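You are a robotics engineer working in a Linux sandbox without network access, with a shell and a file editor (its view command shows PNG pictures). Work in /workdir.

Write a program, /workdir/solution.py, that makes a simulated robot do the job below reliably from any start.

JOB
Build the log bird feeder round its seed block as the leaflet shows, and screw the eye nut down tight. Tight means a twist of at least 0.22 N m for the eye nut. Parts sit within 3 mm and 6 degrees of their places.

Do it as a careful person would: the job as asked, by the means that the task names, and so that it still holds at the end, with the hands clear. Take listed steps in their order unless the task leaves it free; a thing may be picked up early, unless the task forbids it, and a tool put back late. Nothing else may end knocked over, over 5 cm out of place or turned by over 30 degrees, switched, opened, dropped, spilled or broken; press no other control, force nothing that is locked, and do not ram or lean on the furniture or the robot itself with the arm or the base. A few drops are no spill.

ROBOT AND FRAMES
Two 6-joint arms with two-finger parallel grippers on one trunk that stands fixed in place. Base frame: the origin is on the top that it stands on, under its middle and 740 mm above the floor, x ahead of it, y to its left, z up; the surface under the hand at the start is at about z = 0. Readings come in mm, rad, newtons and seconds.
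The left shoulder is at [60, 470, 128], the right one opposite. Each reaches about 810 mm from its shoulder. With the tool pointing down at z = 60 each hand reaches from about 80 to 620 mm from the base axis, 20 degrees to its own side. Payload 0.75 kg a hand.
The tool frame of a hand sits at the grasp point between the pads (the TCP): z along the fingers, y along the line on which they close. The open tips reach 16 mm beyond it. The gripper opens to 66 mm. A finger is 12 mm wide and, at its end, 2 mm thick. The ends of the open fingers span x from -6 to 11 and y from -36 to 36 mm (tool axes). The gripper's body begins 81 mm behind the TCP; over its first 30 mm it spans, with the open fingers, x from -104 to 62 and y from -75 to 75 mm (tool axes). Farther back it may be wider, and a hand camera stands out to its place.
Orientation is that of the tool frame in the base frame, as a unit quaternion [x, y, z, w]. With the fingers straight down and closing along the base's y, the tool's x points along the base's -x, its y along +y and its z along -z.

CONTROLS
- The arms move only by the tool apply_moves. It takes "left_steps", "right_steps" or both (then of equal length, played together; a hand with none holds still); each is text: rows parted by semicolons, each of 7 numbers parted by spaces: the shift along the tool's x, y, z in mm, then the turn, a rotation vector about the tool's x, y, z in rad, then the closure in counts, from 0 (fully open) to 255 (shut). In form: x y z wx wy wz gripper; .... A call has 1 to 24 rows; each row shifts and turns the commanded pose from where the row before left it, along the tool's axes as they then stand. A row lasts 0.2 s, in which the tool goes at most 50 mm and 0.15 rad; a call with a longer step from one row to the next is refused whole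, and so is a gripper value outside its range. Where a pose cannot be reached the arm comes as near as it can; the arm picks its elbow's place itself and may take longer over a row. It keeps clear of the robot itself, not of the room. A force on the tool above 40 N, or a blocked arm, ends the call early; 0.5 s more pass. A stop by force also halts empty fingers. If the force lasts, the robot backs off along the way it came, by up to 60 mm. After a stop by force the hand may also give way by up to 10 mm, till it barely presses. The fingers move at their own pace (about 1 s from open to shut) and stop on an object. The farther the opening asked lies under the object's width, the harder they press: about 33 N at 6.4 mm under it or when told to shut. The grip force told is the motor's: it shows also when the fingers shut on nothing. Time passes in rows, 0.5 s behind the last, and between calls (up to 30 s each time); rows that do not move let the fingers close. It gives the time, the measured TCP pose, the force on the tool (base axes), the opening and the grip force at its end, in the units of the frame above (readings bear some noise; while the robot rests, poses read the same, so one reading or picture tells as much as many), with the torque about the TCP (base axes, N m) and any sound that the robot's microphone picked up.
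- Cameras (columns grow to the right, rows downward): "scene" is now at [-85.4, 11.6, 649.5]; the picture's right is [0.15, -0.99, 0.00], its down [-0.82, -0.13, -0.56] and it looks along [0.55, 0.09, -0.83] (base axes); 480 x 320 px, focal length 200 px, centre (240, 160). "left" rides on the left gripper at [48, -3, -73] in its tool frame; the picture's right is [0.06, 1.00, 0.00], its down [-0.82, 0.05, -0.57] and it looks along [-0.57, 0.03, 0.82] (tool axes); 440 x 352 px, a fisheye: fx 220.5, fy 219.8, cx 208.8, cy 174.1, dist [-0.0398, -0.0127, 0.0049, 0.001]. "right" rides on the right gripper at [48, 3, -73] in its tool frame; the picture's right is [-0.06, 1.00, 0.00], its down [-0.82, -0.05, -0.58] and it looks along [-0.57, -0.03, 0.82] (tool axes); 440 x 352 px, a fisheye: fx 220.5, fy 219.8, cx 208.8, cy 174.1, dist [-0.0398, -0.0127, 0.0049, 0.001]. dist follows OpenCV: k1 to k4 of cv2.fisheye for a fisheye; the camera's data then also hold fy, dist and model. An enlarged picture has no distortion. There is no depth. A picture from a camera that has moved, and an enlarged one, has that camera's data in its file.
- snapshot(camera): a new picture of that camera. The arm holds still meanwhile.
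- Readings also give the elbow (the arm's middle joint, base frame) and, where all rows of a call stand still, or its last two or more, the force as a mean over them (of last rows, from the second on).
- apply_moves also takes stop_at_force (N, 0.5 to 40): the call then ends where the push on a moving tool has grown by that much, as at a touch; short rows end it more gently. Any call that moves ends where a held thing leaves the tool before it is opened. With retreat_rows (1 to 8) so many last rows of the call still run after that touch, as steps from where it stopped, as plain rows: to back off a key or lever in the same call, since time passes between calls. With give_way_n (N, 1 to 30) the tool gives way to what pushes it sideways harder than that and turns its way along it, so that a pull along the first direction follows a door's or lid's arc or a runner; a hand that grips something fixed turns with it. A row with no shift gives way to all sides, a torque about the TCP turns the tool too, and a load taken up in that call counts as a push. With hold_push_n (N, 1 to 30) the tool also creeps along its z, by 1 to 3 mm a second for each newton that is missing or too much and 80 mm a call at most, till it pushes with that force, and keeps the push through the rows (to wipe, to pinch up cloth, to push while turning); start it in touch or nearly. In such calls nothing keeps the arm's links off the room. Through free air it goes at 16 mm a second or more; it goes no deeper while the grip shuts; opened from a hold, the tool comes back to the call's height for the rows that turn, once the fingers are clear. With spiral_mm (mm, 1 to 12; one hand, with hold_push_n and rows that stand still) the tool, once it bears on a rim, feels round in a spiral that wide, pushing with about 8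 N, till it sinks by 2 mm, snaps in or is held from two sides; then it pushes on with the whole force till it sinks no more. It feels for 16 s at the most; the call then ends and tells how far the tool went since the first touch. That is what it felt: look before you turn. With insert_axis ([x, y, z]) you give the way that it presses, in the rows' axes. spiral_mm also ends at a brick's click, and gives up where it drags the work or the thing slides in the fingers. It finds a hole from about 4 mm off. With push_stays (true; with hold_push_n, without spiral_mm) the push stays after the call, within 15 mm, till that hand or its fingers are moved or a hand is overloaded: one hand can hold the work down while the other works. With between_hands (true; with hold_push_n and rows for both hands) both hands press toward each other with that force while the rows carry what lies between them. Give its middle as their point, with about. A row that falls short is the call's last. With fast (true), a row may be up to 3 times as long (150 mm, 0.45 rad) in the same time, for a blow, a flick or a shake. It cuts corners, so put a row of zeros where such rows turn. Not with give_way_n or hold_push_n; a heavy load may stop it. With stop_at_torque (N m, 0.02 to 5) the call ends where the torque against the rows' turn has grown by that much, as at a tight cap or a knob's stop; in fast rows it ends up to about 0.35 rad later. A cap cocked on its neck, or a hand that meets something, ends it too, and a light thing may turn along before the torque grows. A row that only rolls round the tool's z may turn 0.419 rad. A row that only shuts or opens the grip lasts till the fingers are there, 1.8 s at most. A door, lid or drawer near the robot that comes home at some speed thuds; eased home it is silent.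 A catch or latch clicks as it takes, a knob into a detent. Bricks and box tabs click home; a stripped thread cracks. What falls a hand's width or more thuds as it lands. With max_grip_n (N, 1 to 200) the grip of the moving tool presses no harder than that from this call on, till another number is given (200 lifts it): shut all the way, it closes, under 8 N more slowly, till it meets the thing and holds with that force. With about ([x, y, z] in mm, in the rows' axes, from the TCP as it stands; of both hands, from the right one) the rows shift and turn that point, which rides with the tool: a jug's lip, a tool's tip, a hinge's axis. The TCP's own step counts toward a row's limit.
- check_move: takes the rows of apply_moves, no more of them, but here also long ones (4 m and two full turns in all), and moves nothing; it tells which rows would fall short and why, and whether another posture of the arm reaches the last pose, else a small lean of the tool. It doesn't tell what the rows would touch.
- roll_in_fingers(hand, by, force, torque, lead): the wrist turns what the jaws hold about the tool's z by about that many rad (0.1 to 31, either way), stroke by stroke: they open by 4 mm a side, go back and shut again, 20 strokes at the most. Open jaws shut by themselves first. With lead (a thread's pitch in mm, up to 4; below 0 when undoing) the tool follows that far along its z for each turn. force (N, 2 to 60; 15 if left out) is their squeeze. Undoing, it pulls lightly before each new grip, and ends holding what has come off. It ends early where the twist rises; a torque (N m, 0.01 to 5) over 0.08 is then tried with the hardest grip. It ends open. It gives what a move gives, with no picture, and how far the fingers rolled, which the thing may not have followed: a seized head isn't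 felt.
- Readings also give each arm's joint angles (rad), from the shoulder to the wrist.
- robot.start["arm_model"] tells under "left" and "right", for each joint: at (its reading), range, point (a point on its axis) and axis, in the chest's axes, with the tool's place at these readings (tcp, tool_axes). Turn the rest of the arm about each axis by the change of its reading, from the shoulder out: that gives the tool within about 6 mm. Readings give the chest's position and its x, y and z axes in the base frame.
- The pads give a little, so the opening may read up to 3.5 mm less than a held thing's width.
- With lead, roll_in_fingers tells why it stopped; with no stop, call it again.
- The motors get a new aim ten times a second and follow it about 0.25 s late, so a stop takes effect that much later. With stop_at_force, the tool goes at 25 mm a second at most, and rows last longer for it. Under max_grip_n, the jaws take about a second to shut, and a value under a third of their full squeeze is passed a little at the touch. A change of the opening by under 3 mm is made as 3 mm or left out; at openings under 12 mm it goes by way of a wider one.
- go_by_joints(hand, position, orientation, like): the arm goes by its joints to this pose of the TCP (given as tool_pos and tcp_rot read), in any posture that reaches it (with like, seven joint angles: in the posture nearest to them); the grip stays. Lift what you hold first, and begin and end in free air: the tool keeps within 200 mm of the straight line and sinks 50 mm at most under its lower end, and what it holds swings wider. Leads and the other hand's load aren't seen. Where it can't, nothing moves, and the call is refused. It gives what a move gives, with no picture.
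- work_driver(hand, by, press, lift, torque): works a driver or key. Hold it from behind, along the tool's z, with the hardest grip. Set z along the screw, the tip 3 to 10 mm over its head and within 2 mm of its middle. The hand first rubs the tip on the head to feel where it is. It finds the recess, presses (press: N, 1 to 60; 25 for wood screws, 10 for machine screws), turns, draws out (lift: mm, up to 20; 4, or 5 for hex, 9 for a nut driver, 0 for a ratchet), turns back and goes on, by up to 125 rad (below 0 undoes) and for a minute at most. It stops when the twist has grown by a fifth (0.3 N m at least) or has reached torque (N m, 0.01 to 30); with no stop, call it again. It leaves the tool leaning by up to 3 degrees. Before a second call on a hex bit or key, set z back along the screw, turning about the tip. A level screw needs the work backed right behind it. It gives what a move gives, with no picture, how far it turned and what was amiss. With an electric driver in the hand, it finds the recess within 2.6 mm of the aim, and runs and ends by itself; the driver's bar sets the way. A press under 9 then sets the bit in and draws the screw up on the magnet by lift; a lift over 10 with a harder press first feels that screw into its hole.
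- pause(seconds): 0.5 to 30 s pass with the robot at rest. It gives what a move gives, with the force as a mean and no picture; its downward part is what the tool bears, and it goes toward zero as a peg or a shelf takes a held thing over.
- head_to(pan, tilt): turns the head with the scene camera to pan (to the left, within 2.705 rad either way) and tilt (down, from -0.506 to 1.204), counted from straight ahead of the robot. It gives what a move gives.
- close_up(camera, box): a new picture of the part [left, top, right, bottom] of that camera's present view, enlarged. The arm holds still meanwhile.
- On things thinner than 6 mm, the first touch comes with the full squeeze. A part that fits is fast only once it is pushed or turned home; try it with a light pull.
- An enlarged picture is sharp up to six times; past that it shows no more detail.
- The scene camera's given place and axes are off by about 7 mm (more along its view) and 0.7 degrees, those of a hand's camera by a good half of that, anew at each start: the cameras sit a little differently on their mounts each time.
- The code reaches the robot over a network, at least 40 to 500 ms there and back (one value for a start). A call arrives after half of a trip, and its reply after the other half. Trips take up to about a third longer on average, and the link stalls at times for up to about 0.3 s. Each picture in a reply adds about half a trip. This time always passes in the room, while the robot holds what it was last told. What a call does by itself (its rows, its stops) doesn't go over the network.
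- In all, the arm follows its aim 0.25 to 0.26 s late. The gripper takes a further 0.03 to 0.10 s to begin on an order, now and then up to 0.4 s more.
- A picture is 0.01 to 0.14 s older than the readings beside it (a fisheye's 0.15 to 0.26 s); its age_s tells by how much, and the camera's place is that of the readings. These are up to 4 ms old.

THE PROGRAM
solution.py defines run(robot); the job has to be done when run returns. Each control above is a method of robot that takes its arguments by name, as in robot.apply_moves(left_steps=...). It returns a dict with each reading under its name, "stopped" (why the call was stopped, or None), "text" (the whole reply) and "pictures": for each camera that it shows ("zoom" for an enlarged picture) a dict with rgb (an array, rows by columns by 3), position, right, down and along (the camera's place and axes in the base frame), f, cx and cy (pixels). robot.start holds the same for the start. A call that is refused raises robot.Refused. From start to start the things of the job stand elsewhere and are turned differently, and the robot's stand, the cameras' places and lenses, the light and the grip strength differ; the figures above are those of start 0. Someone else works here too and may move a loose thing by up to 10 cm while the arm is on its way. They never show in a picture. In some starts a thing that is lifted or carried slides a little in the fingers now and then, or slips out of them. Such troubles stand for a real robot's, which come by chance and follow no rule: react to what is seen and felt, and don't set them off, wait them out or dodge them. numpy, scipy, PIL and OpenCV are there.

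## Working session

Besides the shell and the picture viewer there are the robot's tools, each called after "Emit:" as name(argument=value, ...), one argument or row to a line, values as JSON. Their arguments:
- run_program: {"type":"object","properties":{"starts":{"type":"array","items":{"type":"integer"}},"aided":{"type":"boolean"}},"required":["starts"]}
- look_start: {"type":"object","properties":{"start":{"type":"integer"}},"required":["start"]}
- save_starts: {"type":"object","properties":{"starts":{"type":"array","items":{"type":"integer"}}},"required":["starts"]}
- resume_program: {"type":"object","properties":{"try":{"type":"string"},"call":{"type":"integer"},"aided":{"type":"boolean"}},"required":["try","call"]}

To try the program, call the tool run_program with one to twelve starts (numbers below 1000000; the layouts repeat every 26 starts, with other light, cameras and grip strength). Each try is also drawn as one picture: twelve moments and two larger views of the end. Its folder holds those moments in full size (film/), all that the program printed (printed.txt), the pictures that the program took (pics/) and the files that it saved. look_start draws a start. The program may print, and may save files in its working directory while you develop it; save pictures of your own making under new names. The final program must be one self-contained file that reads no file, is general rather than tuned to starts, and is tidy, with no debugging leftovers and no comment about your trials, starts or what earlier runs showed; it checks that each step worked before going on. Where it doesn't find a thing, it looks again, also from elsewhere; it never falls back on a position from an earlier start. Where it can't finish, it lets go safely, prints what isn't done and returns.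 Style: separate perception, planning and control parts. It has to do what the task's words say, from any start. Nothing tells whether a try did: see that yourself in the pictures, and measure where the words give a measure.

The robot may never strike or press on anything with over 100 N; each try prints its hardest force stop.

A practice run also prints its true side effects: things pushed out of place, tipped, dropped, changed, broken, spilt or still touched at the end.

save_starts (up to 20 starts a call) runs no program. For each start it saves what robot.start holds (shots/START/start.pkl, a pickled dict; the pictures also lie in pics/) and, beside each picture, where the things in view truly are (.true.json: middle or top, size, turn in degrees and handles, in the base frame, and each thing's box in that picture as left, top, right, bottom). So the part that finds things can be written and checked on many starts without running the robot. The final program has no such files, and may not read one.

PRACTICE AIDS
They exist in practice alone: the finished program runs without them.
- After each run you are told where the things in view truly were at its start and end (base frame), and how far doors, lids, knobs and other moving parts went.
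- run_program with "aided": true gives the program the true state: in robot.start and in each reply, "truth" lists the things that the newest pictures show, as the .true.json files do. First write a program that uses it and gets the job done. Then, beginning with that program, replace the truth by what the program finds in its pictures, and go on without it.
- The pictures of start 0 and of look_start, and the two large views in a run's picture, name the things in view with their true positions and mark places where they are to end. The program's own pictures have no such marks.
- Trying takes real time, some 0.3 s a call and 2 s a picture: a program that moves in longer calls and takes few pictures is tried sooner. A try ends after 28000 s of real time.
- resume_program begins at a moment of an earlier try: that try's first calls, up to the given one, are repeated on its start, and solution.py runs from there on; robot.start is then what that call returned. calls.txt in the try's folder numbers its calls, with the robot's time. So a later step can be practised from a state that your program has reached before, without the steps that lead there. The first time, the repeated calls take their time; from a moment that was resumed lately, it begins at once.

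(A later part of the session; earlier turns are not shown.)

Emit:
run_program(
  starts=[234,235,236,237,238,239,240,241],
  aided=false,
)

```text
start 234: the program ran to its end; ended at 2749 s after 1278 calls; force stops 0; side effects: none; picture: runs/050_start234/film.png
truly, at the start (base frame, mm): feeder floor middle [445.0, 30.0, 103.0], turned 94.0 degrees; notched log middle [598.0, -336.0, 26.0], turned 90.0 degrees; notched log middle [598.0, -184.0, 26.0], turned 90.0 degrees; notched log middle [554.0, -336.0, 26.0], turned 90.0 degrees; notched log middle [554.0, -184.0, 26.0], turned 90.0 degrees; notched log middle [510.0, -336.0, 26.0], turned 90.0 degrees; notched log middle [510.0, -184.0, 26.0], turned 90.0 degrees; notched log middle [466.0, -336.0, 26.0], turned 90.0 degrees; notched log middle [466.0, -184.0, 26.0], turned 90.0 degrees; notched log middle [422.0, -336.0, 26.0], turned 90.0 degrees; notched log middle [422.0, -184.0, 26.0], turned 90.0 degrees; seed block middle [583.0, 187.0, 49.0], turned 93.0 degrees; gable middle [451.0, 161.0, 46.0], turned -177.0 degrees; gable middle [449.0, 205.0, 46.0], turned -177.0 degrees; feeder roof middle [394.0, 364.0, 42.0], turned 25.0 degrees; copper collar middle [573.0, 250.0, 16.0], turned 1.0 degrees
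truly, at the end (base frame, mm): feeder floor middle [457.0, 27.0, 103.0], turned 81.0 degrees; notched log middle [449.0, -18.0, 98.0], turned -10.0 degrees; notched log middle [464.0, 70.0, 98.0], turned -10.0 degrees; notched log middle [501.0, 19.0, 83.0], turned 80.0 degrees; notched log middle [413.0, 34.0, 82.0], turned 80.0 degrees; notched log middle [450.0, -18.0, 67.0], turned 171.0 degrees; notched log middle [413.0, 33.0, 51.0], turned 81.0 degrees; notched log middle [501.0, 20.0, 51.0], turned 81.0 degrees; notched log middle [465.0, 70.0, 66.0], turned 171.0 degrees; notched log middle [450.0, -18.0, 35.0], turned 171.0 degrees; notched log middle [464.0, 71.0, 35.0], turned 171.0 degrees; seed block middle [456.0, 28.0, 53.0], turned 127.0 degrees; gable middle [412.0, 34.0, 134.0], turned 80.0 degrees; feeder roof middle [457.0, 26.0, 151.0], turned 80.0 degrees; copper collar middle [456.0, 26.0, 192.0], turned -34.0 degrees; eye nut middle [457.0, 27.0, 218.0], turned 27.0 degrees
Trouble: a part has slipped from the right hand
Trouble: a part has slipped from the right hand
The feeder is built and the eye nut is tight.

start 235: the program ran to its end; ended at 2308 s after 1214 calls; force stops 0; side effects: none; picture: runs/050_start235/film.png
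truly, at the start (base frame, mm): feeder floor middle [447.0, 13.0, 103.0], turned 99.0 degrees; notched log middle [598.0, -336.0, 26.0], turned 90.0 degrees; notched log middle [598.0, -184.0, 26.0], turned 90.0 degrees; notched log middle [554.0, -336.0, 26.0], turned 90.0 degrees; notched log middle [554.0, -184.0, 26.0], turned 90.0 degrees; notched log middle [510.0, -336.0, 26.0], turned 90.0 degrees; notched log middle [510.0, -184.0, 26.0], turned 90.0 degrees; notched log middle [466.0, -336.0, 26.0], turned 90.0 degrees; notched log middle [466.0, -184.0, 26.0], turned 90.0 degrees; notched log middle [422.0, -336.0, 26.0], turned 90.0 degrees; notched log middle [422.0, -184.0, 26.0], turned 90.0 degrees; seed block middle [591.0, 172.0, 49.0], turned 91.0 degrees; gable middle [459.0, 150.0, 46.0], turned -179.0 degrees; gable middle [458.0, 194.0, 46.0], turned -179.0 degrees; feeder roof middle [455.0, 366.0, 47.0], turned -176.0 degrees; copper collar middle [590.0, 262.0, 16.0], turned 91.0 degrees
truly, at the end (base frame, mm): feeder floor middle [440.0, 37.0, 103.0], turned 86.0 degrees; notched log middle [436.0, -7.0, 98.0], turned -5.0 degrees; notched log middle [395.0, 41.0, 83.0], turned 85.0 degrees; notched log middle [444.0, 82.0, 98.0], turned -5.0 degrees; notched log middle [444.0, 82.0, 35.0], turned -4.0 degrees; notched log middle [485.0, 33.0, 83.0], turned 85.0 degrees; notched log middle [437.0, -8.0, 35.0], turned -4.0 degrees; notched log middle [437.0, -8.0, 67.0], turned 175.0 degrees; notched log middle [444.0, 82.0, 67.0], turned -4.0 degrees; notched log middle [485.0, 34.0, 51.0], turned -94.0 degrees; notched log middle [395.0, 40.0, 51.0], turned 86.0 degrees; seed block middle [439.0, 37.0, 53.0], turned 120.0 degrees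; gable middle [395.0, 42.0, 134.0], turned 85.0 degrees; feeder roof middle [441.0, 37.0, 151.0], turned -95.0 degrees; copper collar middle [439.0, 38.0, 192.0], turned -7.0 degrees; eye nut middle [440.0, 37.0, 219.0], turned -9.0 degrees
Trouble: a part has slipped from the right hand
Trouble: there is no room for the left hand
The feeder is built and the eye nut is tight.

start 236: the program ran to its end; ended at 1083 s after 663 calls; force stops 0; side effects: none; picture: runs/050_start236/film.png
truly, at the start (base frame, mm): feeder floor middle [447.0, 12.0, 103.0], turned 88.0 degrees; notched log middle [598.0, -336.0, 26.0], turned 90.0 degrees; notched log middle [598.0, -184.0, 26.0], turned 90.0 degrees; notched log middle [554.0, -336.0, 26.0], turned 90.0 degrees; notched log middle [554.0, -184.0, 26.0], turned 90.0 degrees; notched log middle [510.0, -336.0, 26.0], turned 90.0 degrees; notched log middle [510.0, -184.0, 26.0], turned 90.0 degrees; notched log middle [466.0, -336.0, 26.0], turned 90.0 degrees; notched log middle [466.0, -184.0, 26.0], turned 90.0 degrees; notched log middle [422.0, -336.0, 26.0], turned 90.0 degrees; notched log middle [422.0, -184.0, 26.0], turned 90.0 degrees; seed block middle [700.0, 167.0, 26.0], turned -83.0 degrees; gable middle [458.0, 149.0, 46.0], turned 177.0 degrees; gable middle [461.0, 193.0, 46.0], turned 177.0 degrees; feeder roof middle [412.0, 348.0, 47.0], turned 87.0 degrees; copper collar middle [598.0, 251.0, 16.0], turned 87.0 degrees
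truly, at the end (base frame, mm): feeder floor middle [448.0, 11.0, 103.0], turned 88.0 degrees; notched log middle [446.0, -35.0, 99.0], turned -2.0 degrees; notched log middle [449.0, 55.0, 99.0], turned 179.0 degrees; notched log middle [450.0, 56.0, 67.0], turned 179.0 degrees; notched log middle [404.0, 11.0, 83.0], turned 88.0 degrees; notched log middle [494.0, 9.0, 83.0], turned 88.0 degrees; notched log middle [403.0, 12.0, 51.0], turned 88.0 degrees; notched log middle [447.0, -34.0, 67.0], turned 179.0 degrees; notched log middle [450.0, 56.0, 35.0], turned 179.0 degrees; notched log middle [446.0, -34.0, 35.0], turned 178.0 degrees; notched log middle [494.0, 10.0, 51.0], turned 88.0 degrees; seed block middle [447.0, 12.0, 53.0], turned 83.0 degrees; gable middle [449.0, 101.0, 20.0], turned 177.0 degrees; gable middle [492.0, 9.0, 134.0], turned 88.0 degrees; feeder roof middle [412.0, 348.0, 47.0], turned 87.0 degrees; copper collar middle [598.0, 251.0, 16.0], turned 87.0 degrees
Trouble: a part has slipped from the left hand
Trouble: no hand can take the gable
Trouble: no hand can take the gable
Trouble: no hand can take the gable
Trouble: no hand can take the gable
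Trouble: no hand can take the gable
Trouble: no hand can take the gable
Trouble: no hand can take the gable
Trouble: no hand can take the gable
Trouble: no hand can take the gable
Trouble: no hand can take the gable
Trouble: no hand can take the gable
Not done. Still to be put in place: 1 x gable, 1 x roof, 1 x collar, 1 x eye nut; then the eye nut has to be tightened.

start 237: the program ran to its end; ended at 2227 s after 1130 calls; force stops 0; side effects: none; picture: runs/050_start237/film.png
truly, at the start (base frame, mm): feeder floor middle [423.0, 61.0, 103.0], turned 89.0 degrees; notched log middle [548.0, -286.0, 26.0], turned 90.0 degrees; notched log middle [548.0, -134.0, 26.0], turned 90.0 degrees; notched log middle [504.0, -286.0, 26.0], turned 90.0 degrees; notched log middle [504.0, -134.0, 26.0], turned 90.0 degrees; notched log middle [460.0, -286.0, 26.0], turned 90.0 degrees; notched log middle [460.0, -134.0, 26.0], turned 90.0 degrees; notched log middle [416.0, -286.0, 26.0], turned 90.0 degrees; notched log middle [416.0, -134.0, 26.0], turned 90.0 degrees; notched log middle [372.0, -286.0, 26.0], turned 90.0 degrees; notched log middle [372.0, -134.0, 26.0], turned 90.0 degrees; seed block middle [580.0, 186.0, 49.0], turned -148.0 degrees; gable middle [419.0, 200.0, 46.0], turned -180.0 degrees; gable middle [419.0, 244.0, 46.0], turned -180.0 degrees; feeder roof middle [348.0, 429.0, 42.0], turned -17.0 degrees; copper collar middle [574.0, 344.0, 16.0], turned 38.0 degrees
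truly, at the end (base frame, mm): feeder floor middle [434.0, 77.0, 103.0], turned 71.0 degrees; notched log middle [475.0, 63.0, 82.0], turned 71.0 degrees; notched log middle [448.0, 120.0, 98.0], turned 161.0 degrees; notched log middle [390.0, 92.0, 83.0], turned 71.0 degrees; notched log middle [419.0, 35.0, 99.0], turned -19.0 degrees; notched log middle [448.0, 120.0, 67.0], turned 161.0 degrees; notched log middle [391.0, 92.0, 51.0], turned 71.0 degrees; notched log middle [418.0, 35.0, 67.0], turned -19.0 degrees; notched log middle [449.0, 119.0, 35.0], turned -19.0 degrees; notched log middle [476.0, 63.0, 51.0], turned 71.0 degrees; notched log middle [419.0, 35.0, 35.0], turned 160.0 degrees; seed block middle [433.0, 78.0, 53.0], turned 146.0 degrees; gable middle [391.0, 93.0, 134.0], turned 71.0 degrees; feeder roof middle [433.0, 78.0, 151.0], turned -109.0 degrees; copper collar middle [433.0, 78.0, 192.0], turned 85.0 degrees; eye nut middle [434.0, 77.0, 219.0], turned -148.0 degrees
The feeder is built and the eye nut is tight.

start 238: the program ran to its end; ended at 1980 s after 1195 calls; force stops 0; side effects: none; picture: runs/050_start238/film.png
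truly, at the start (base frame, mm): feeder floor middle [461.0, 55.0, 103.0], turned 75.0 degrees; notched log middle [596.0, -298.0, 26.0], turned 90.0 degrees; notched log middle [597.0, -146.0, 26.0], turned 90.0 degrees; notched log middle [552.0, -298.0, 26.0], turned 90.0 degrees; notched log middle [553.0, -146.0, 26.0], turned 90.0 degrees; notched log middle [508.0, -297.0, 26.0], turned 90.0 degrees; notched log middle [509.0, -145.0, 26.0], turned 90.0 degrees; notched log middle [464.0, -297.0, 26.0], turned 90.0 degrees; notched log middle [465.0, -145.0, 26.0], turned 90.0 degrees; notched log middle [420.0, -297.0, 26.0], turned 90.0 degrees; notched log middle [421.0, -145.0, 26.0], turned 90.0 degrees; seed block middle [666.0, 133.0, 27.0], turned -160.0 degrees; gable middle [471.0, 210.0, 46.0], turned -177.0 degrees; gable middle [469.0, 254.0, 46.0], turned -177.0 degrees; feeder roof middle [459.0, 398.0, 48.0], turned -92.0 degrees; eye nut middle [593.0, 374.0, 18.0], turned 6.0 degrees
truly, at the end (base frame, mm): feeder floor middle [448.0, 65.0, 103.0], turned 54.0 degrees; notched log middle [485.0, 39.0, 51.0], turned 55.0 degrees; notched log middle [474.0, 102.0, 98.0], turned 147.0 degrees; notched log middle [423.0, 27.0, 67.0], turned -34.0 degrees; notched log middle [411.0, 89.0, 83.0], turned 57.0 degrees; notched log middle [473.0, 101.0, 67.0], turned -34.0 degrees; notched log middle [425.0, 27.0, 99.0], turned -34.0 degrees; notched log middle [486.0, 39.0, 83.0], turned 57.0 degrees; notched log middle [474.0, 101.0, 35.0], turned 144.0 degrees; notched log middle [411.0, 90.0, 51.0], turned 56.0 degrees; notched log middle [422.0, 28.0, 35.0], turned 145.0 degrees; seed block middle [448.0, 66.0, 53.0], turned -37.0 degrees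; gable middle [412.0, 90.0, 134.0], turned 57.0 degrees; feeder roof middle [450.0, 65.0, 151.0], turned -123.0 degrees; copper collar middle [448.0, 66.0, 192.0], turned -111.0 degrees; eye nut middle [448.0, 65.0, 219.0], turned -117.0 degrees
Trouble: a part has slipped from the right hand
The feeder is built and the eye nut is tight.

start 239: the program ran to its end; ended at 2373 s after 1262 calls; force stops 0; side effects: none; picture: runs/050_start239/film.png
truly, at the start (base frame, mm): feeder floor middle [421.0, 46.0, 103.0], turned -89.0 degrees; notched log middle [548.0, -286.0, 26.0], turned 90.0 degrees; notched log middle [548.0, -134.0, 26.0], turned 90.0 degrees; notched log middle [504.0, -286.0, 26.0], turned 90.0 degrees; notched log middle [504.0, -134.0, 26.0], turned 90.0 degrees; notched log middle [460.0, -286.0, 26.0], turned 90.0 degrees; notched log middle [460.0, -134.0, 26.0], turned 90.0 degrees; notched log middle [416.0, -286.0, 26.0], turned 90.0 degrees; notched log middle [416.0, -134.0, 26.0], turned 90.0 degrees; notched log middle [372.0, -286.0, 26.0], turned 90.0 degrees; notched log middle [372.0, -134.0, 26.0], turned 90.0 degrees; seed block middle [539.0, 124.0, 27.0], turned -5.0 degrees; gable middle [578.0, 305.0, 25.0], turned 5.0 degrees; gable middle [415.0, 254.0, 46.0], turned -180.0 degrees; feeder roof middle [393.0, 433.0, 46.0], turned 126.0 degrees; eye nut middle [566.0, 406.0, 18.0], turned 155.0 degrees
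truly, at the end (base frame, mm): feeder floor middle [408.0, 82.0, 103.0], turned -107.0 degrees; notched log middle [395.0, 38.0, 35.0], turned -17.0 degrees; notched log middle [365.0, 94.0, 83.0], turned 73.0 degrees; notched log middle [421.0, 124.0, 98.0], turned -17.0 degrees; notched log middle [395.0, 38.0, 67.0], turned -17.0 degrees; notched log middle [395.0, 38.0, 99.0], turned 164.0 degrees; notched log middle [421.0, 125.0, 66.0], turned -17.0 degrees; notched log middle [452.0, 68.0, 83.0], turned 73.0 degrees; notched log middle [366.0, 94.0, 51.0], turned 73.0 degrees; notched log middle [451.0, 69.0, 51.0], turned 73.0 degrees; notched log middle [421.0, 125.0, 35.0], turned -16.0 degrees; seed block middle [409.0, 81.0, 53.0], turned -172.0 degrees; gable middle [364.0, 95.0, 134.0], turned -107.0 degrees; feeder roof middle [408.0, 82.0, 151.0], turned 73.0 degrees; copper collar middle [407.0, 81.0, 192.0], turned 42.0 degrees; eye nut middle [408.0, 82.0, 219.0], turned 174.0 degrees
Trouble: a part has slipped from the left hand
Trouble: the left wrist is at the end of its range
The feeder is built and the eye nut is tight.

start 240: the program ran to its end; ended at 2104 s after 1139 calls; force stops 0; side effects: none; picture: runs/050_start240/film.png
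truly, at the start (base frame, mm): feeder floor middle [453.0, 80.0, 103.0], turned 83.0 degrees; notched log middle [598.0, -286.0, 26.0], turned 90.0 degrees; notched log middle [598.0, -134.0, 26.0], turned 90.0 degrees; notched log middle [554.0, -286.0, 26.0], turned 90.0 degrees; notched log middle [554.0, -134.0, 26.0], turned 90.0 degrees; notched log middle [510.0, -286.0, 26.0], turned 90.0 degrees; notched log middle [510.0, -134.0, 26.0], turned 90.0 degrees; notched log middle [466.0, -286.0, 26.0], turned 90.0 degrees; notched log middle [466.0, -134.0, 26.0], turned 90.0 degrees; notched log middle [422.0, -286.0, 26.0], turned 90.0 degrees; notched log middle [369.0, -120.0, 11.0], turned 99.0 degrees; seed block middle [600.0, 142.0, 27.0], turned -11.0 degrees; gable middle [451.0, 227.0, 46.0], turned -179.0 degrees; gable middle [450.0, 271.0, 46.0], turned -179.0 degrees; feeder roof middle [451.0, 433.0, 48.0], turned 175.0 degrees; copper collar middle [598.0, 357.0, 16.0], turned 11.0 degrees
truly, at the end (base frame, mm): feeder floor middle [481.0, 63.0, 103.0], turned 60.0 degrees; notched log middle [519.0, 39.0, 83.0], turned 60.0 degrees; notched log middle [502.0, 100.0, 98.0], turned 150.0 degrees; notched log middle [503.0, 101.0, 67.0], turned 150.0 degrees; notched log middle [457.0, 22.0, 99.0], turned 150.0 degrees; notched log middle [458.0, 23.0, 67.0], turned 150.0 degrees; notched log middle [441.0, 84.0, 82.0], turned 60.0 degrees; notched log middle [520.0, 39.0, 51.0], turned 60.0 degrees; notched log middle [442.0, 85.0, 51.0], turned 60.0 degrees; notched log middle [503.0, 101.0, 35.0], turned 150.0 degrees; notched log middle [459.0, 23.0, 35.0], turned -30.0 degrees; seed block middle [481.0, 62.0, 53.0], turned -134.0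 degrees; gable middle [441.0, 84.0, 134.0], turned 60.0 degrees; feeder roof middle [480.0, 61.0, 151.0], turned 60.0 degrees; copper collar middle [479.0, 62.0, 192.0], turned -54.0 degrees; eye nut middle [481.0, 63.0, 219.0], turned 16.0 degrees
Trouble: the left camera does not show things where they should be
The feeder is built and the eye nut is tight.

start 241: the program ran to its end; ended at 2006 s after 1147 calls; force stops 0; side effects: none; picture: runs/050_start241/film.png
truly, at the start (base frame, mm): feeder floor middle [423.0, -44.0, 103.0], turned 90.0 degrees; notched log middle [548.0, -386.0, 26.0], turned 90.0 degrees; notched log middle [548.0, -234.0, 26.0], turned 90.0 degrees; notched log middle [504.0, -386.0, 26.0], turned 90.0 degrees; notched log middle [504.0, -234.0, 26.0], turned 90.0 degrees; notched log middle [460.0, -386.0, 26.0], turned 90.0 degrees; notched log middle [460.0, -234.0, 26.0], turned 90.0 degrees; notched log middle [416.0, -386.0, 26.0], turned 90.0 degrees; notched log middle [416.0, -234.0, 26.0], turned 90.0 degrees; notched log middle [372.0, -386.0, 26.0], turned 90.0 degrees; notched log middle [309.0, -335.0, 11.0], turned -102.0 degrees; seed block middle [622.0, 42.0, 26.0], turned -141.0 degrees; gable middle [415.0, 110.0, 46.0], turned 180.0 degrees; gable middle [415.0, 154.0, 46.0], turned 180.0 degrees; feeder roof middle [404.0, 347.0, 45.0], turned -112.0 degrees; copper collar middle [441.0, 198.0, 16.0], turned 8.0 degrees
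truly, at the end (base frame, mm): feeder floor middle [424.0, -50.0, 103.0], turned 80.0 degrees; notched log middle [418.0, -94.0, 35.0], turned -10.0 degrees; notched log middle [417.0, -94.0, 99.0], turned -9.0 degrees; notched log middle [432.0, -5.0, 98.0], turned -9.0 degrees; notched log middle [380.0, -43.0, 51.0], turned -100.0 degrees; notched log middle [380.0, -43.0, 83.0], turned 80.0 degrees; notched log middle [417.0, -94.0, 67.0], turned -9.0 degrees; notched log middle [433.0, -6.0, 67.0], turned 170.0 degrees; notched log middle [432.0, -6.0, 35.0], turned 170.0 degrees; seed block middle [424.0, -49.0, 53.0], turned 124.0 degrees; gable middle [380.0, -42.0, 134.0], turned 81.0 degrees; feeder roof middle [424.0, -49.0, 151.0], turned -99.0 degrees; copper collar middle [424.0, -49.0, 192.0], turned 8.0 degrees; eye nut middle [424.0, -50.0, 219.0], turned 39.0 degrees; lamp battery middle [220.0, -770.0, 141.0], turned 94.0 degrees; feeder log board middle [460.0, -310.0, 9.0], turned 90.0 degrees
The feeder is built and the eye nut is tight.
```

```bash
cd /workdir; ls runs/050_start236 runs/050_start236/film; ls runs/050_start236/pics | wc -l; ls runs/050_start236/pics | tail -5
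```

```text
runs/050_start236:
calls.txt
film
film.png
pics
printed.txt
solution.py

runs/050_start236/film:
00_0s.png
01_50s.png
02_89s.png
03_126s.png
04_176s.png
05_250s.png
06_356s.png
07_494s.png
08_676s.png
09_792s.png
10_937s.png
11_1083s.png
498
712_left.png
716_left.json
716_left.png
717_zoom.json
717_zoom.png
```

View /workdir/runs/050_start236/film.png

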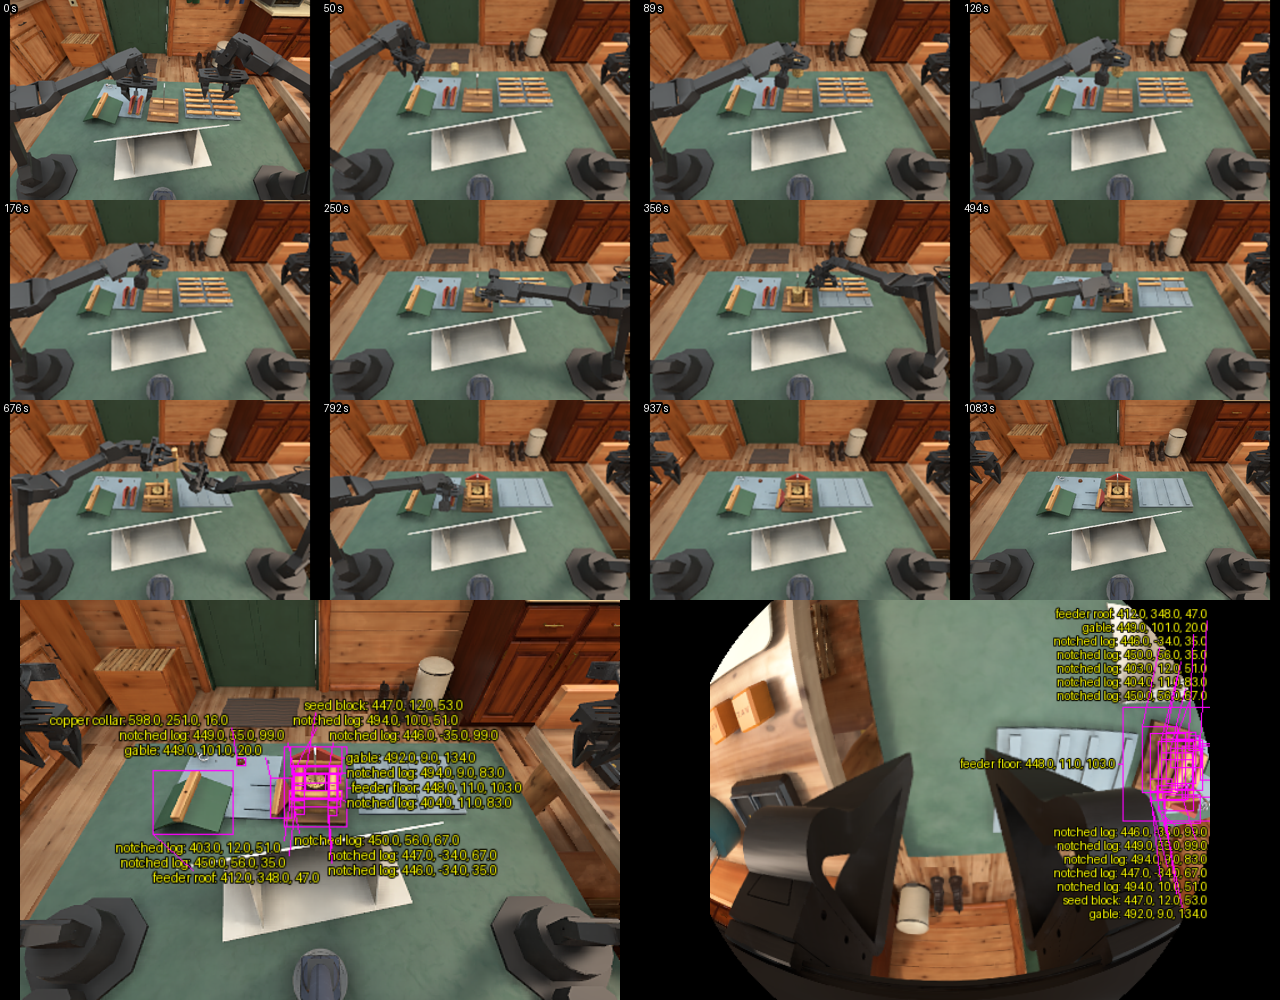

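```bash
cd /workdir && ls runs/050_start236/pics | grep png | tail -40 | tr '\n' ' '; python3 mont.py /tmp/m.png 3 1 runs/050_start236/pics/717_zoom.png runs/050_start236/pics/716_left.png runs/050_start236/pics/712_left.png; cat src/g_planning.py
```

```text
647_zoom.png 650_left.png 654_left.png 655_zoom.png 657_zoom.png 658_zoom.png 659_zoom.png 661_zoom.png 662_zoom.png 663_zoom.png 666_left.png 670_left.png 671_zoom.png 673_zoom.png 674_zoom.png 675_zoom.png 676_zoom.png 677_zoom.png 678_zoom.png 681_left.png 685_left.png 686_zoom.png 688_zoom.png 689_zoom.png 690_zoom.png 691_zoom.png 692_zoom.png 693_zoom.png 697_left.png 701_left.png 702_zoom.png 704_zoom.png 705_zoom.png 706_zoom.png 707_zoom.png 708_zoom.png 709_zoom.png 712_left.png 716_left.png 717_zoom.png # ======================================================================================
# Planning: free space, grasps and paths
# ======================================================================================

class Space:
    """The distance to the nearest obstacle, on a grid over the table."""

    CELL, FAR = 4.0, 68.0
    LOW, SIZE = np.array([40.0, -820.0, -8.0]), np.array([196, 411, 113])

    def __init__(self, bodies):
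        heights = self.LOW[2] + self.CELL * np.arange(self.SIZE[2])
        self.grid = np.empty(self.SIZE, np.float32)
        self.grid[:] = np.minimum(heights, self.FAR)
        for body in bodies:
            if body.stamp is None or max(apart(body.pose, body.stamp[0])) > 0.3:
                body.stamp = body.pose, [self._patch(solid, body.pose) for solid in body.shape.solids]
            for cells, distances in body.stamp[1]:
                np.minimum(self.grid[cells], distances, out=self.grid[cells])

    def _patch(self, solid, where):
        corners = (carry(where, solid.corners) - self.LOW) / self.CELL
        first = np.clip(corners.min(axis=0) - self.FAR / self.CELL, 0, self.SIZE).astype(int)
        last = np.clip(corners.max(axis=0) + self.FAR / self.CELL + 2, 0, self.SIZE).astype(int)
        cells = tuple(slice(a, b) for a, b in zip(first, last))
        x, y, z = (np.float32(low + self.CELL * index) for low, index in zip(self.LOW, np.ogrid[cells]))
        distances = np.full(last - first, -np.inf, np.float32)
        for a, b, c, d in np.float32(solid.planes @ inverse(where)):
            np.maximum(distances, (a * x + b * y) + (c * z + d), out=distances)
        return cells, distances

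    def distance(self, points):
        index = ((points - self.LOW) / self.CELL).reshape(-1, 3)
        return map_coordinates(self.grid, index.T, order=1, mode='nearest').reshape(points.shape[:-1])


class Outline:
    """The gripper as dots, each with the margin that it has to keep."""

    def __init__(self):
        pieces = [(TIPS[side], 5.0, side) for side in TIPS] + [(ROOTS[side], 12.0, side) for side in ROOTS]
        rows = [(*dot, side, 0.3 * (spacing - 5))
                for shape, spacing, side in [*pieces, (PALM, 18.0, 0)] for dot in shape.dots(spacing)]
        rows = np.array(rows)
        self.closed, self.side = rows[:, :3], rows[:, 3]
        self.margins = rows[:, 4] + 0.04 * np.maximum(-self.closed[:, 2], 0)

    def dots(self, openings):
        return self.closed + np.multiply.outer(np.multiply.outer(openings, self.side / 2), Y)


GRIPPER = Outline()
CAMERA_AXIS = unit((-0.57, 0.0, 0.82))


def gripper_bodies(hand, opening):
    """The fingertips, the fingers' roots and the palm of a hand."""
    fingers = [Body(shift(y=side * opening / 2), shapes[side], hand) for shapes in (TIPS, ROOTS) for side in (-1, 1)]
    return [*fingers, Body(np.eye(4), PALM, hand)]


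def limb_bodies(link, posture):
    joints = (link.shoulder, *link.frames(posture)[:2])
    return [Body(pose(a, axes_from(b - a, np.cross(b - a, Z) + 1e-3)), LIMB) for a, b in zip(joints, joints[1:])]


def clearance(link, postures, openings, space, load=None):
    """How far the arm, and the dots of what it holds, keep from obstacles in each posture.

    The limbs' gaps are stretched, so that the farthest that the space tells of is ample.
    """
    tools, (upper_arm, forearm) = link.tool(postures), link.limbs(postures)
    gaps = [space.distance(carry(tools, GRIPPER.dots(openings))) - GRIPPER.margins,
            np.interp(space.distance(upper_arm), (0, 57, space.FAR), (-48, 9, 48)), 2 * (space.distance(forearm) - 45)]
    if load is not None:
        gaps.append(space.distance(carry(tools, load)))
    return np.hstack(gaps).min(axis=1)


def limits(link):
    """The range of each joint that moves keep to; the wrist stays bent, clear of its dead point."""
    low, high = link.low + 0.06, link.high - 0.06
    low[4], high[4] = 0.2, 1.85
    return low, high


def strain(link, tools):
    """The postures for these tool poses, and a cost for nearness to their limits (inf: beyond)."""
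    postures, stretch = link.postures(tools)
    low, high = limits(link)
    room = np.minimum(postures - low, high - postures).min(axis=-1)
    cost = np.maximum(stretch - 565, 0) ** 2 / 500 + np.maximum(0.25 - room, 0) ** 2 * 40
    return postures, np.where((stretch < 600) & (room > 0), cost, np.inf)


def jumps(postures):
    """Whether a joint leaps between postures for poses that are near each other, as it does at the end of its range."""
    return np.abs(np.diff(postures, axis=0)).max(axis=(0, -1), initial=0) > 1.2


def crowding(gap):
    """A cost for passing so near to something."""
    return np.where(gap > 1, np.maximum(7 - np.minimum(gap, 7), 0) ** 2 / 8, np.inf)


def blindness(tools):
    """A cost for a hand camera that looks past the table."""
    return np.maximum(np.arccos(np.clip(-tools[..., 2, :3] @ CAMERA_AXIS, -1, 1)) / DEG - 50, 0) ** 2 / 900


def stance_costs(link, stations, openings, space):
    """The cost of having the tool at all of several stations (stations x choices x 4 x 4)."""
    postures, cost = strain(link, stations)
    cost = cost.max(axis=0)
    cost[jumps(postures)] = np.inf
    openings = np.broadcast_to(openings, cost.shape)
    gap = np.full(len(cost), np.inf)
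    for at_station in postures:
        live = np.flatnonzero(np.isfinite(cost) & (gap > 1))
        for chunk in np.array_split(live, len(live) // 500 + 1):
            gap[chunk] = np.minimum(gap[chunk], clearance(link, at_station[chunk], openings[chunk], space))
    return cost + crowding(gap)


class Path:
    """Finds postures between which straight moves of the joints keep a safe distance from things."""

    WEIGHTS = np.array([3, 3, 2, 0.7, 1, 0.3])
    SAFE = 20.0

    def __init__(self, link, start, goal, opening, space, load=None):
        self.link, self.ends, self.setting = link, np.array([start, goal]), (opening, space, load)
        self.end_gaps, self.end_places = clearance(link, self.ends, *self.setting), link.tool(self.ends)[:, :3, 3]
        low, high = limits(link)
        self.low, self.high = np.minimum(low, self.ends.min(axis=0)), np.maximum(high, self.ends.max(axis=0))
        self.longest = max(603, *link.postures(link.tool(self.ends))[1] + 0.1)

    def advance(self, a, b):
        """The last safe posture on the way from a to b. Near its ends the path may be as close as they are."""
        postures = np.linspace(a, b, int(np.abs((b - a) * self.WEIGHTS).max() / 0.05) + 2)
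        away = np.linalg.norm(self.link.tool(postures)[:, None, :3, 3] - self.end_places, axis=2)
        least = (self.end_gaps - 1 + 0.2 * np.maximum(away - 25, 0)).min(axis=1)
        safe = clearance(self.link, postures, *self.setting) >= np.minimum(least, self.SAFE)
        safe &= np.all((postures >= self.low - 1e-6) & (postures <= self.high + 1e-6), axis=1)
        safe &= self.link.postures(self.link.tool(postures))[1] < self.longest
        return b if safe.all() else postures[max(np.argmin(safe) - 2, 0)]

    def free(self, *corners):
        return all(self.advance(a, b) is b for a, b in zip(corners, corners[1:]))

    def find(self):
        start, goal = self.ends
        retreats = ((0, 0), (30, 0), (70, 0), (130, 0), (30, 40), (110, 50))
        stops = [[self.link.postures(shift(z=up) @ self.link.tool(end) @ shift(z=-back))[0] for up, back in retreats]
                 for end in self.ends]
        stops = [[stop for stop in near_end if self.free(end, stop)] for end, near_end in zip(self.ends, stops)]
        ways = [[start, a, b, goal] for a, b in itertools.product(*stops)]
        for way in sorted(ways, key=lambda way: np.linalg.norm(np.diff(way, axis=0) * self.WEIGHTS, axis=1).sum()):
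            if self.free(*way):
                return way
        way = self._explore()
        return way and self._shorten(way)

    def _explore(self):
        """Grow a tree of ways from each end toward random postures, till the two meet."""
        random = np.random.default_rng(0)
        trees = [[[end]] for end in self.ends]
        span = np.array([0.25, 0.5, 0.5, 0.7, 0.6, 0.7])

        def grow(tree, target):
            way = min(tree, key=lambda way: np.linalg.norm((way[-1] - target) * self.WEIGHTS))
            tree.append([*way, self.advance(way[-1], target)])
            return tree[-1]

        for k in range(1500):
            middle = self.ends[0] + random.uniform(-0.1, 1.1) * (self.ends[1] - self.ends[0])
            one = grow(trees[k % 2], np.clip(middle + span * random.normal(size=6) * 0.6, self.low, self.high))
            other = grow(trees[1 - k % 2], one[-1])
            if other[-1] is one[-1]:
                return (one + other[::-1])[::1 - 2 * (k % 2)]
        return None

    def _shorten(self, way):
        for _ in range(2):
            way = [a + share * (b - a) for a, b in zip(way, way[1:]) for share in (0, 0.33, 0.67)] + [way[-1]]
            way, kept = way[::-1], [0]
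            while kept[-1] < len(way) - 1:
                farther = (k for k in range(len(way) - 1, kept[-1] + 1, -1) if self.free(way[kept[-1]], way[k]))
                kept.append(next(farther, kept[-1] + 1))
            way = [way[k] for k in kept]
        return way


# ======================================================================================
# Planning: how each part gets to its seat
# ======================================================================================

BACK_OFF = 40.0  # mm from which a hand comes in to a part
FIRST_TURN = 45  # degrees by which the nut has to be turned before it is let go
Grip = collections.namedtuple('Grip', 'cost arm part tool width')


def cheapest(grips):
    return min((grip for grip in grips if np.isfinite(grip.cost)), key=lambda grip: grip.cost, default=None)


def entry_height(kind, seat):
    """How high over its seat a part with a hole is when that meets the tip of the rod."""
    return ROD_TOP - seat[2, 3] - kind.mouth


def best_turns(link, places, motions, tools, openings, space, further=()):
    """For each grasp, the least cost of moving a part so in one of these places, and that place.

    The further motions are not needed, but it is better if the arm can make them too.
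    """
    at = (places[:, None] @ tools).reshape(-1, 4, 4)
    stations = [motion @ at for motion in motions]
    stations = np.array([*stations, stations[-1] @ shift(z=-BACK_OFF)])
    cost = stance_costs(link, stations, np.tile(np.minimum(openings, FULL_OPENING), len(places)), space) + blindness(at)
    cost = (cost + sum(np.minimum(strain(link, motion @ at)[1], 0.7) for motion in further)).reshape(len(places), -1)
    return cost.min(axis=0), places[cost.argmin(axis=0)]


def among_best(costs, count):
    """Indices of so many of the finite costs: the least ones, with some variety."""
    order = np.argsort(costs + np.random.default_rng(0).uniform(0, 3, len(costs)))[:count]
    return order[np.isfinite(costs[order])]


class Planner:
    """Chooses the part, the arms and the grips for one seat. A grip's tool pose is in the part's frame.

    With each retry the grasps' costs are shaken more, so that other ways get their turn.
    """

    HAND_OVER = 4.0

    def __init__(self, arms, obstacles, kind, seat, retry=0):
        self.arms, self.obstacles, self.space, self.kind, self.seat = arms, obstacles, Space(obstacles), kind, seat
        self.random = np.random.default_rng(retry)
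        self.costs = kind.costs + self.random.uniform(0, min(retry, 4), len(kind.costs))
        self.seatings = {arm: self.seating(arm, kind.tools, kind.widths) for arm in arms}
        self.hardness = min((cost + kind.costs).min() for cost, _ in self.seatings.values())

    def seating(self, arm, tools, widths):
        """For each grasp, the cost of seating the part with it, and the part's pose there."""
        kind, seat = self.kind, self.seat
        rise = 25.0 if kind.mouth is None else entry_height(kind, seat) + 15
        motions = [shift(z=height) for height in np.linspace(rise, kind.drop, int(rise / 45) + 2)]
        turns = [seat @ turn(Z, -FIRST_TURN * share) @ inverse(seat) for share in (0.5, 1, 1.4, 1.8) if kind is NUT]
        places, openings = seat @ kind.seated, np.add(widths, 7)
        return best_turns(arm.link, places, motions + turns[:2], tools, openings, self.space, turns[2:])

    def held_seating(self, arm):
        """The cost of seating what an arm holds, and the part's pose there."""
        costs, places = self.seating(arm, inverse(arm.held.local)[None], [arm.width])
        return costs[0], places[0]

    def _takings(self, arm, part, grasps, anyhow=False):
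        """The cost of each grasp, and the turn of the part that it is meant for. Taken anyhow, a log may be rolled."""
        kind = self.kind
        turns = np.vstack([kind.alike, kind.alike @ turn(X, 90)]) if anyhow and kind is LOG else kind.alike
        cost, places = best_turns(arm.link, part.pose @ turns, [shift(z=25), np.eye(4)],
                                  kind.tools[grasps], kind.widths[grasps] + 12, self.space)
        return cost + self.costs[grasps], inverse(part.pose) @ places

    def _grip(self, cost, arm, part, turned, index):
        return Grip(cost, arm, part, turned @ self.kind.tools[index], self.kind.widths[index])

    def taking(self, parts):
        """The grip on one of these parts that leads to the seat most easily, or None."""
        options = []
        for arm in self.arms:
            later = self.seatings[arm][0]
            grasps = among_best(later + self.costs, 250)
            for part in parts if len(grasps) else ():
                cost, turns = self._takings(arm, part, grasps)
                k = np.argmin(cost + later[grasps])
                options.append(self._grip(cost[k] + later[grasps[k]], arm, part, turns[k], grasps[k]))
        for arm in self.arms:
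            if min((grip.cost for grip in options), default=np.inf) > self.HAND_OVER + self.hardness + 1.5:
                options += self._taking_to_hand_over(arm, parts)
        return cheapest(options)

    def lifting(self, parts):
        """The easiest grip on one of these parts, wherever it may lead; or None."""
        options, grasps = [], among_best(self.costs, 600)
        for arm, part in itertools.product(self.arms, parts):
            cost, turns = self._takings(arm, part, grasps, anyhow=True)
            k = np.argmin(cost)
            options.append(self._grip(cost[k], arm, part, turns[k], grasps[k]))
        return cheapest(options)

    def _taking_to_hand_over(self, giver, parts):
        kind, grasps = self.kind, among_best(self.costs, 300)
        takings = [(part, *self._takings(giver, part, grasps, anyhow=True)) for part in parts]
        part, cost, turns = min(takings, key=lambda taking: taking[1].min())
        few = among_best(cost, 100)
        tools = turns[few] @ kind.tools[grasps[few]]
        meeting = len(few) and self.meeting(giver, tools, kind.widths[grasps[few]], cost[few])
        if not meeting:
            return []
        k = few[meeting[0]]
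        return [self._grip(meeting[2].cost, giver, part, turns[k], grasps[k])]

    def meeting(self, giver, tools, widths, costs):
        """How one of the giver's grips is best handed on: its index, the part's pose and the taker's grip."""
        kind, taker = self.kind, self.arms[giver is self.arms[0]]
        later = np.tile(self.seatings[taker][0] + self.costs, len(kind.alike))
        few = among_best(later, 320)
        if not len(few):
            return None
        others = (kind.alike[:, None] @ kind.tools).reshape(-1, 4, 4)[few]
        other_widths, places = kind.widths[few % len(kind.tools)], self._meeting_places()
        mine, theirs = self._holding_costs(giver, places, tools), self._holding_costs(taker, places, others)
        total = np.array([(column[:, None] + theirs).min(axis=0) for column in mine.T])
        total += costs[:, None] + later[few] + self._hand_gaps(tools, widths.max() + 8, others, other_widths + 10)
        for i, j in zip(*np.unravel_index(np.argsort(total, axis=None)[:600:12], total.shape)):
            for place in places[np.argsort(mine[:, i] + theirs[:, j])[:8]] if np.isfinite(total[i, j]) else ():
                if self._can_meet((giver, place @ tools[i], widths[i] + 8),
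                                  (taker, place @ others[j], other_widths[j] + 10)):
                    return i, place, Grip(total[i, j] + self.HAND_OVER, taker, None, others[j], other_widths[j])
        return None

    def _meeting_places(self):
        """Random poses for the part in free air between the arms."""
        places = np.tile(np.eye(4), (6000, 1, 1))
        places[:, :3, :3] = Rotation.from_quat(self.random.normal(size=(len(places), 4))).as_matrix()
        places[:, :3, 3] = self.random.uniform((330, -170, 130), (500, 170, 380), (len(places), 3))
        return places[self.space.distance(carry(places, self.kind.dots[::3])).min(axis=1) > 45][:2000]

    def _holding_costs(self, arm, places, tools):
        """The cost of each grasp (columns) in each place (rows); low places are better than high ones."""
        at = places[:, None] @ tools
        palm = carry(at, [(0, 0, -180), (0, 65, -100), (0, -65, -100), (-90, 0, -130)])
        cost = np.where(self.space.distance(palm).min(axis=-1) > 50, places[:, None, 2, 3] / 500, np.inf)
        return cost + strain(arm.link, at)[1] + blindness(at) / 5

    @staticmethod
    def _hand_gaps(tools, opening, others, other_openings):
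        """For each pair of grasps, a cost for the nearness of the two grippers."""
        bench = shift(440, 0, 330)
        space = Space(gripper_bodies(Body(bench), opening))
        dots = carry(others, GRIPPER.dots(other_openings)[:, ::3])
        gaps = (space.distance(carry(bench @ inverse(tool), dots)) - GRIPPER.margins[::3] for tool in tools)
        return np.array([crowding(gap.min(axis=1) / 1.5 - 2) for gap in gaps])

    def _can_meet(self, *hands):
        """Whether each of two hands can come to its pose while the other is at its own, well clear of all things."""
        for (arm, tool, opening), (other, *there) in itertools.permutations(hands):
            space = Space(self.obstacles + other.bodies_at(*there))
            stations = np.array([[tool @ shift(z=-back)] for back in (0, 20, BACK_OFF)])
            if stance_costs(arm.link, stations, opening, space)[0] > 8:
                return False
            if clearance(arm.link, arm.link.postures(stations[:, 0])[0], opening, self.space).min() < 22:
                return False
        return True


def tool_at(position, lean=0.0, toward=0.0):
    """A tool pose that points down, leaning by so many degrees toward a heading."""
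    return shift(*position) @ turn(Z, toward) @ turn(Y, 180 - lean)


def near(kind):
    """The distance from which a hand's camera sees such a part well."""
    return 110.0 + 0.4 * kind.size


def plan_view(arms, place, distance, space, blockers, random, slant=30.0, across=(0, 0, 0)):
    """An arm, and a pose of its hand from which the camera sees a place past the fingers; or None.

    The line of sight is to be about so many degrees off the vertical, and perhaps across a direction.
    """
    turns = np.array([tool_at((0, 0, 0), lean, toward) @ turn(Z, flip)
                      for lean in range(0, 76, 15) for toward in range(0, 360, 20) for flip in (0, 180)])
    options = []
    for arm, farther in itertools.product(arms, (1.0, 1.3, 1.7)):
        camera, tools = arm.camera.local, turns.copy()
        gaze = unit(camera[:3, 2] - 0.3 * camera[:3, 1]) * distance * farther
        tools[:, :3, 3] = place - turns[:, :3, :3] @ (camera[:3, 3] + gaze)
        back = turns[:, :3, :3] @ -gaze
        postures, cost = strain(arm.link, tools)
        cost += ((np.arccos(unit(back)[:, 2]) / DEG - slant) / 20) ** 2
        cost += 6 * (farther - 1) + random.uniform(0, 1, len(cost))
        cost += 8 * (first_hit(blockers, place, back)[0] < 1) + 4 * (unit(back) @ across) ** 2
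        cost += crowding(clearance(arm.link, postures, FULL_OPENING, space) / 3.5 - 6)
        options.append((cost.min(), arm, tools[np.argmin(cost)]))
    cost, arm, tool = min(options, key=lambda option: option[0])
    return (arm, tool) if np.isfinite(cost) else None


def search_places(world, kind):
    """Places from which to search the whole table, those first that are near where such a part was."""
    start = world.last_seen.get(kind, (world.loose(kind) or world.of(PARTS_TRAY) or [world.floor])[0].position)
    places = [np.array([x, y, 20.0]) for x in (400, 600) for y in range(-500, 501, 200)]
    return [np.array([*start[:2], 20.0])] + sorted(places, key=lambda place: np.linalg.norm(place - start))


def elbow_room(part):
    """The room round a part that a hand may need to take it."""
    return Body(pose(part.middle * (1, 1, 0)), Shape([Solid(extrude(circle(130, 12), 2, 0, 25), ANY)], step=100.0))


def hanging_poses(arm):
    """Poses of what an arm holds, with the fingers pointing down and all just clear of the ground."""
    tools = np.array([tool_at((0, 0, 0), lean) @ turn(Z, flip) for lean in (0, 20, 40) for flip in (0, 180)])
    lowest = carry(tools, np.vstack([arm.load(), GRIPPER.dots(arm.width)]))[..., 2].min(axis=1)
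    return np.array([shift(z=4 - low) @ tool @ arm.held.local for tool, low in zip(tools, lowest)])


def resting_places(arm, rests, table, obstacles, random):
    """Poses in which an arm can lay what it holds, in one of these ways, on a roomy level top; the easiest first."""
    kind, space, count = arm.held.kind, Space(obstacles), 4000
    places = random.choice(rests, count)
    places[:, :3] = about(2, random.uniform(0, 2 * np.pi, count)) @ places[:, :3]
    places[:, :2, 3] += random.uniform((340, -560), (660, 560), (count, 2))
    feet = carry(places, block(kind.shape.low - 8, kind.shape.high + 8)) * (1, 1, 0)
    reach = first_hit([table, *obstacles], 1e5 * Z, feet.reshape(-1, 3) - 1e5 * Z)[0].reshape(count, -1)
    ground = np.where(np.isfinite(reach), np.maximum(1 - reach, 0) * 1e5, 1e3)
    places[:, 2, 3] += ground[:, 0]
    places = places[(np.ptp(ground, axis=1) < 1) & (ground[:, 0] < 15)]
    places = places[space.distance(carry(places, kind.dots[::2]) + 16 * Z).min(axis=1) > 14]
    tools = shift(z=kind.drop) @ places @ inverse(arm.held.local)
    stations = np.array([shift(z=25) @ tools, tools, tools @ shift(z=-BACK_OFF)])
    cost = stance_costs(arm.link, stations, min(arm.width + 10, FULL_OPENING), space)
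    cost += np.linalg.norm(places[:, :3, 3] - arm.held.position, axis=1) / 150
    return places[among_best(cost, 8)]


def rail_spots(world):
    """Poses on the rails of the tray and of the rack, with x along the rail."""
    on_tray = [shift(TRAY_RAIL_X + side * NOTCH_AT, TRAY_RAIL_Y + along, RAIL_TOP) @ turn(Z, 90)
               for side in (-1, 1) for along in (-20, 0, 20)]
    on_rack = [shift(along, row + side * NOTCH_AT, RAIL_TOP)
               for row in (-RACK_ROW, RACK_ROW) for side in (-1, 1) for along in (-70, 0, 70)]
    spots = [part.pose @ spot @ half for part in world.of(PARTS_TRAY, RACK)
             for spot in (on_rack if part.kind is RACK else on_tray) for half in spins(2)]
    return np.array(spots)


def plan_perch(arms, collar, spots, space):
    """The pinch that takes the collar to one of these spots, and its pose there; or None."""
    tools, options = collar_pinches(), []
    openings, motions = np.full(len(tools), 38.0), [shift(z=20), np.eye(4)]
    for arm in arms:
        cost, places = best_turns(arm.link, collar.pose @ COLLAR.alike, motions, tools, openings, space)
        for spot in spots:
            total = cost + best_turns(arm.link, spot[None], motions, tools, openings, space)[0]
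            total += apart(spot, collar.pose)[0] / 100
            k = np.argmin(total)
            spin = inverse(collar.pose) @ places[k]
            if np.isfinite(total[k]):
                options.append((Grip(total[k], arm, collar, spin @ tools[k], 27.0), spot @ inverse(spin)))
    return min(options, key=lambda option: option[0].cost, default=None)


def turning_costs(link, arcs, opening, space):
    """The cost of each pose on some arcs (steps x arcs x 4 x 4): the joints should move evenly, the arm stay bent."""
    at = arcs.reshape(-1, 4, 4)
    cost = stance_costs(link, np.array([at, at @ shift(z=-BACK_OFF)]), opening, space).reshape(len(arcs), -1)
    postures, stretch = link.postures(arcs)
    rate = np.abs(np.diff(postures, axis=0, prepend=postures[:1])).max(axis=2)
    cost += blindness(arcs) / 4 + np.maximum(stretch - 578, 0) ** 2 / 70 + np.maximum(rate / 0.15 - 1, 0) ** 2
    return np.where(rate < 0.7, cost, np.inf)


def clockwise(start, axis, angles):
    """A pose turned clockwise by each of these angles, about the z of another pose."""
    return np.array([axis @ turn(Z, -angle) @ inverse(axis) @ start for angle in angles])


def free_turn(link, start, axis, least, most, space):
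    """By how many degrees, between two bounds, a hand that holds the nut can turn it from where it is."""
    angles = np.arange(0, most + 1, 3)
    costs = turning_costs(link, clockwise(start, axis, angles)[:, None], 22.0, space)[:, 0]
    return angles[np.logical_and.accumulate((angles <= least) | np.isfinite(costs))][-1]


def plan_stroke(arms, nut, space):
    """A grip on the faces of the nut's ring, and the degrees by which to turn it clockwise; or None.

    It begins the easiest chain of strokes for the next half turn. The fingers may close a little ahead of the ring.
    """
    tools = np.array([half @ grasp((0, 0, RING_Z), pitch, flip, 12)
                      for half in spins(2) for pitch in range(45, 76, 5) for flip in (0, 180)])
    angles = np.arange(0, 301, 6)
    arcs = np.array([nut.pose @ turn(Z, -angle) for angle in angles])[:, None] @ tools
    costs = np.hstack([turning_costs(arm.link, arcs, 22.0, space) for arm in arms])
    onward = 20.0 * (angles < 180) - angles / 30
    for now in np.flatnonzero(angles < 180)[::-1]:
        strokes = np.full((4, *costs.shape), np.inf)
        for ahead, stroke in enumerate(strokes):
            stroke[now + ahead + 2:] = np.maximum.accumulate(costs[now + ahead:])[2:] + ahead ** 2 + 3
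        strokes += onward[:, None]
        onward[now] = min(onward[now], strokes.min())
    first, last, k = np.unravel_index(np.argmin(strokes), strokes.shape)
    grip = Grip(strokes.min(), arms[k // len(tools)], nut, turn(Z, -angles[first]) @ tools[k % len(tools)], 7.0)
    return cheapest([grip]) and (grip, angles[last] - angles[first])
```

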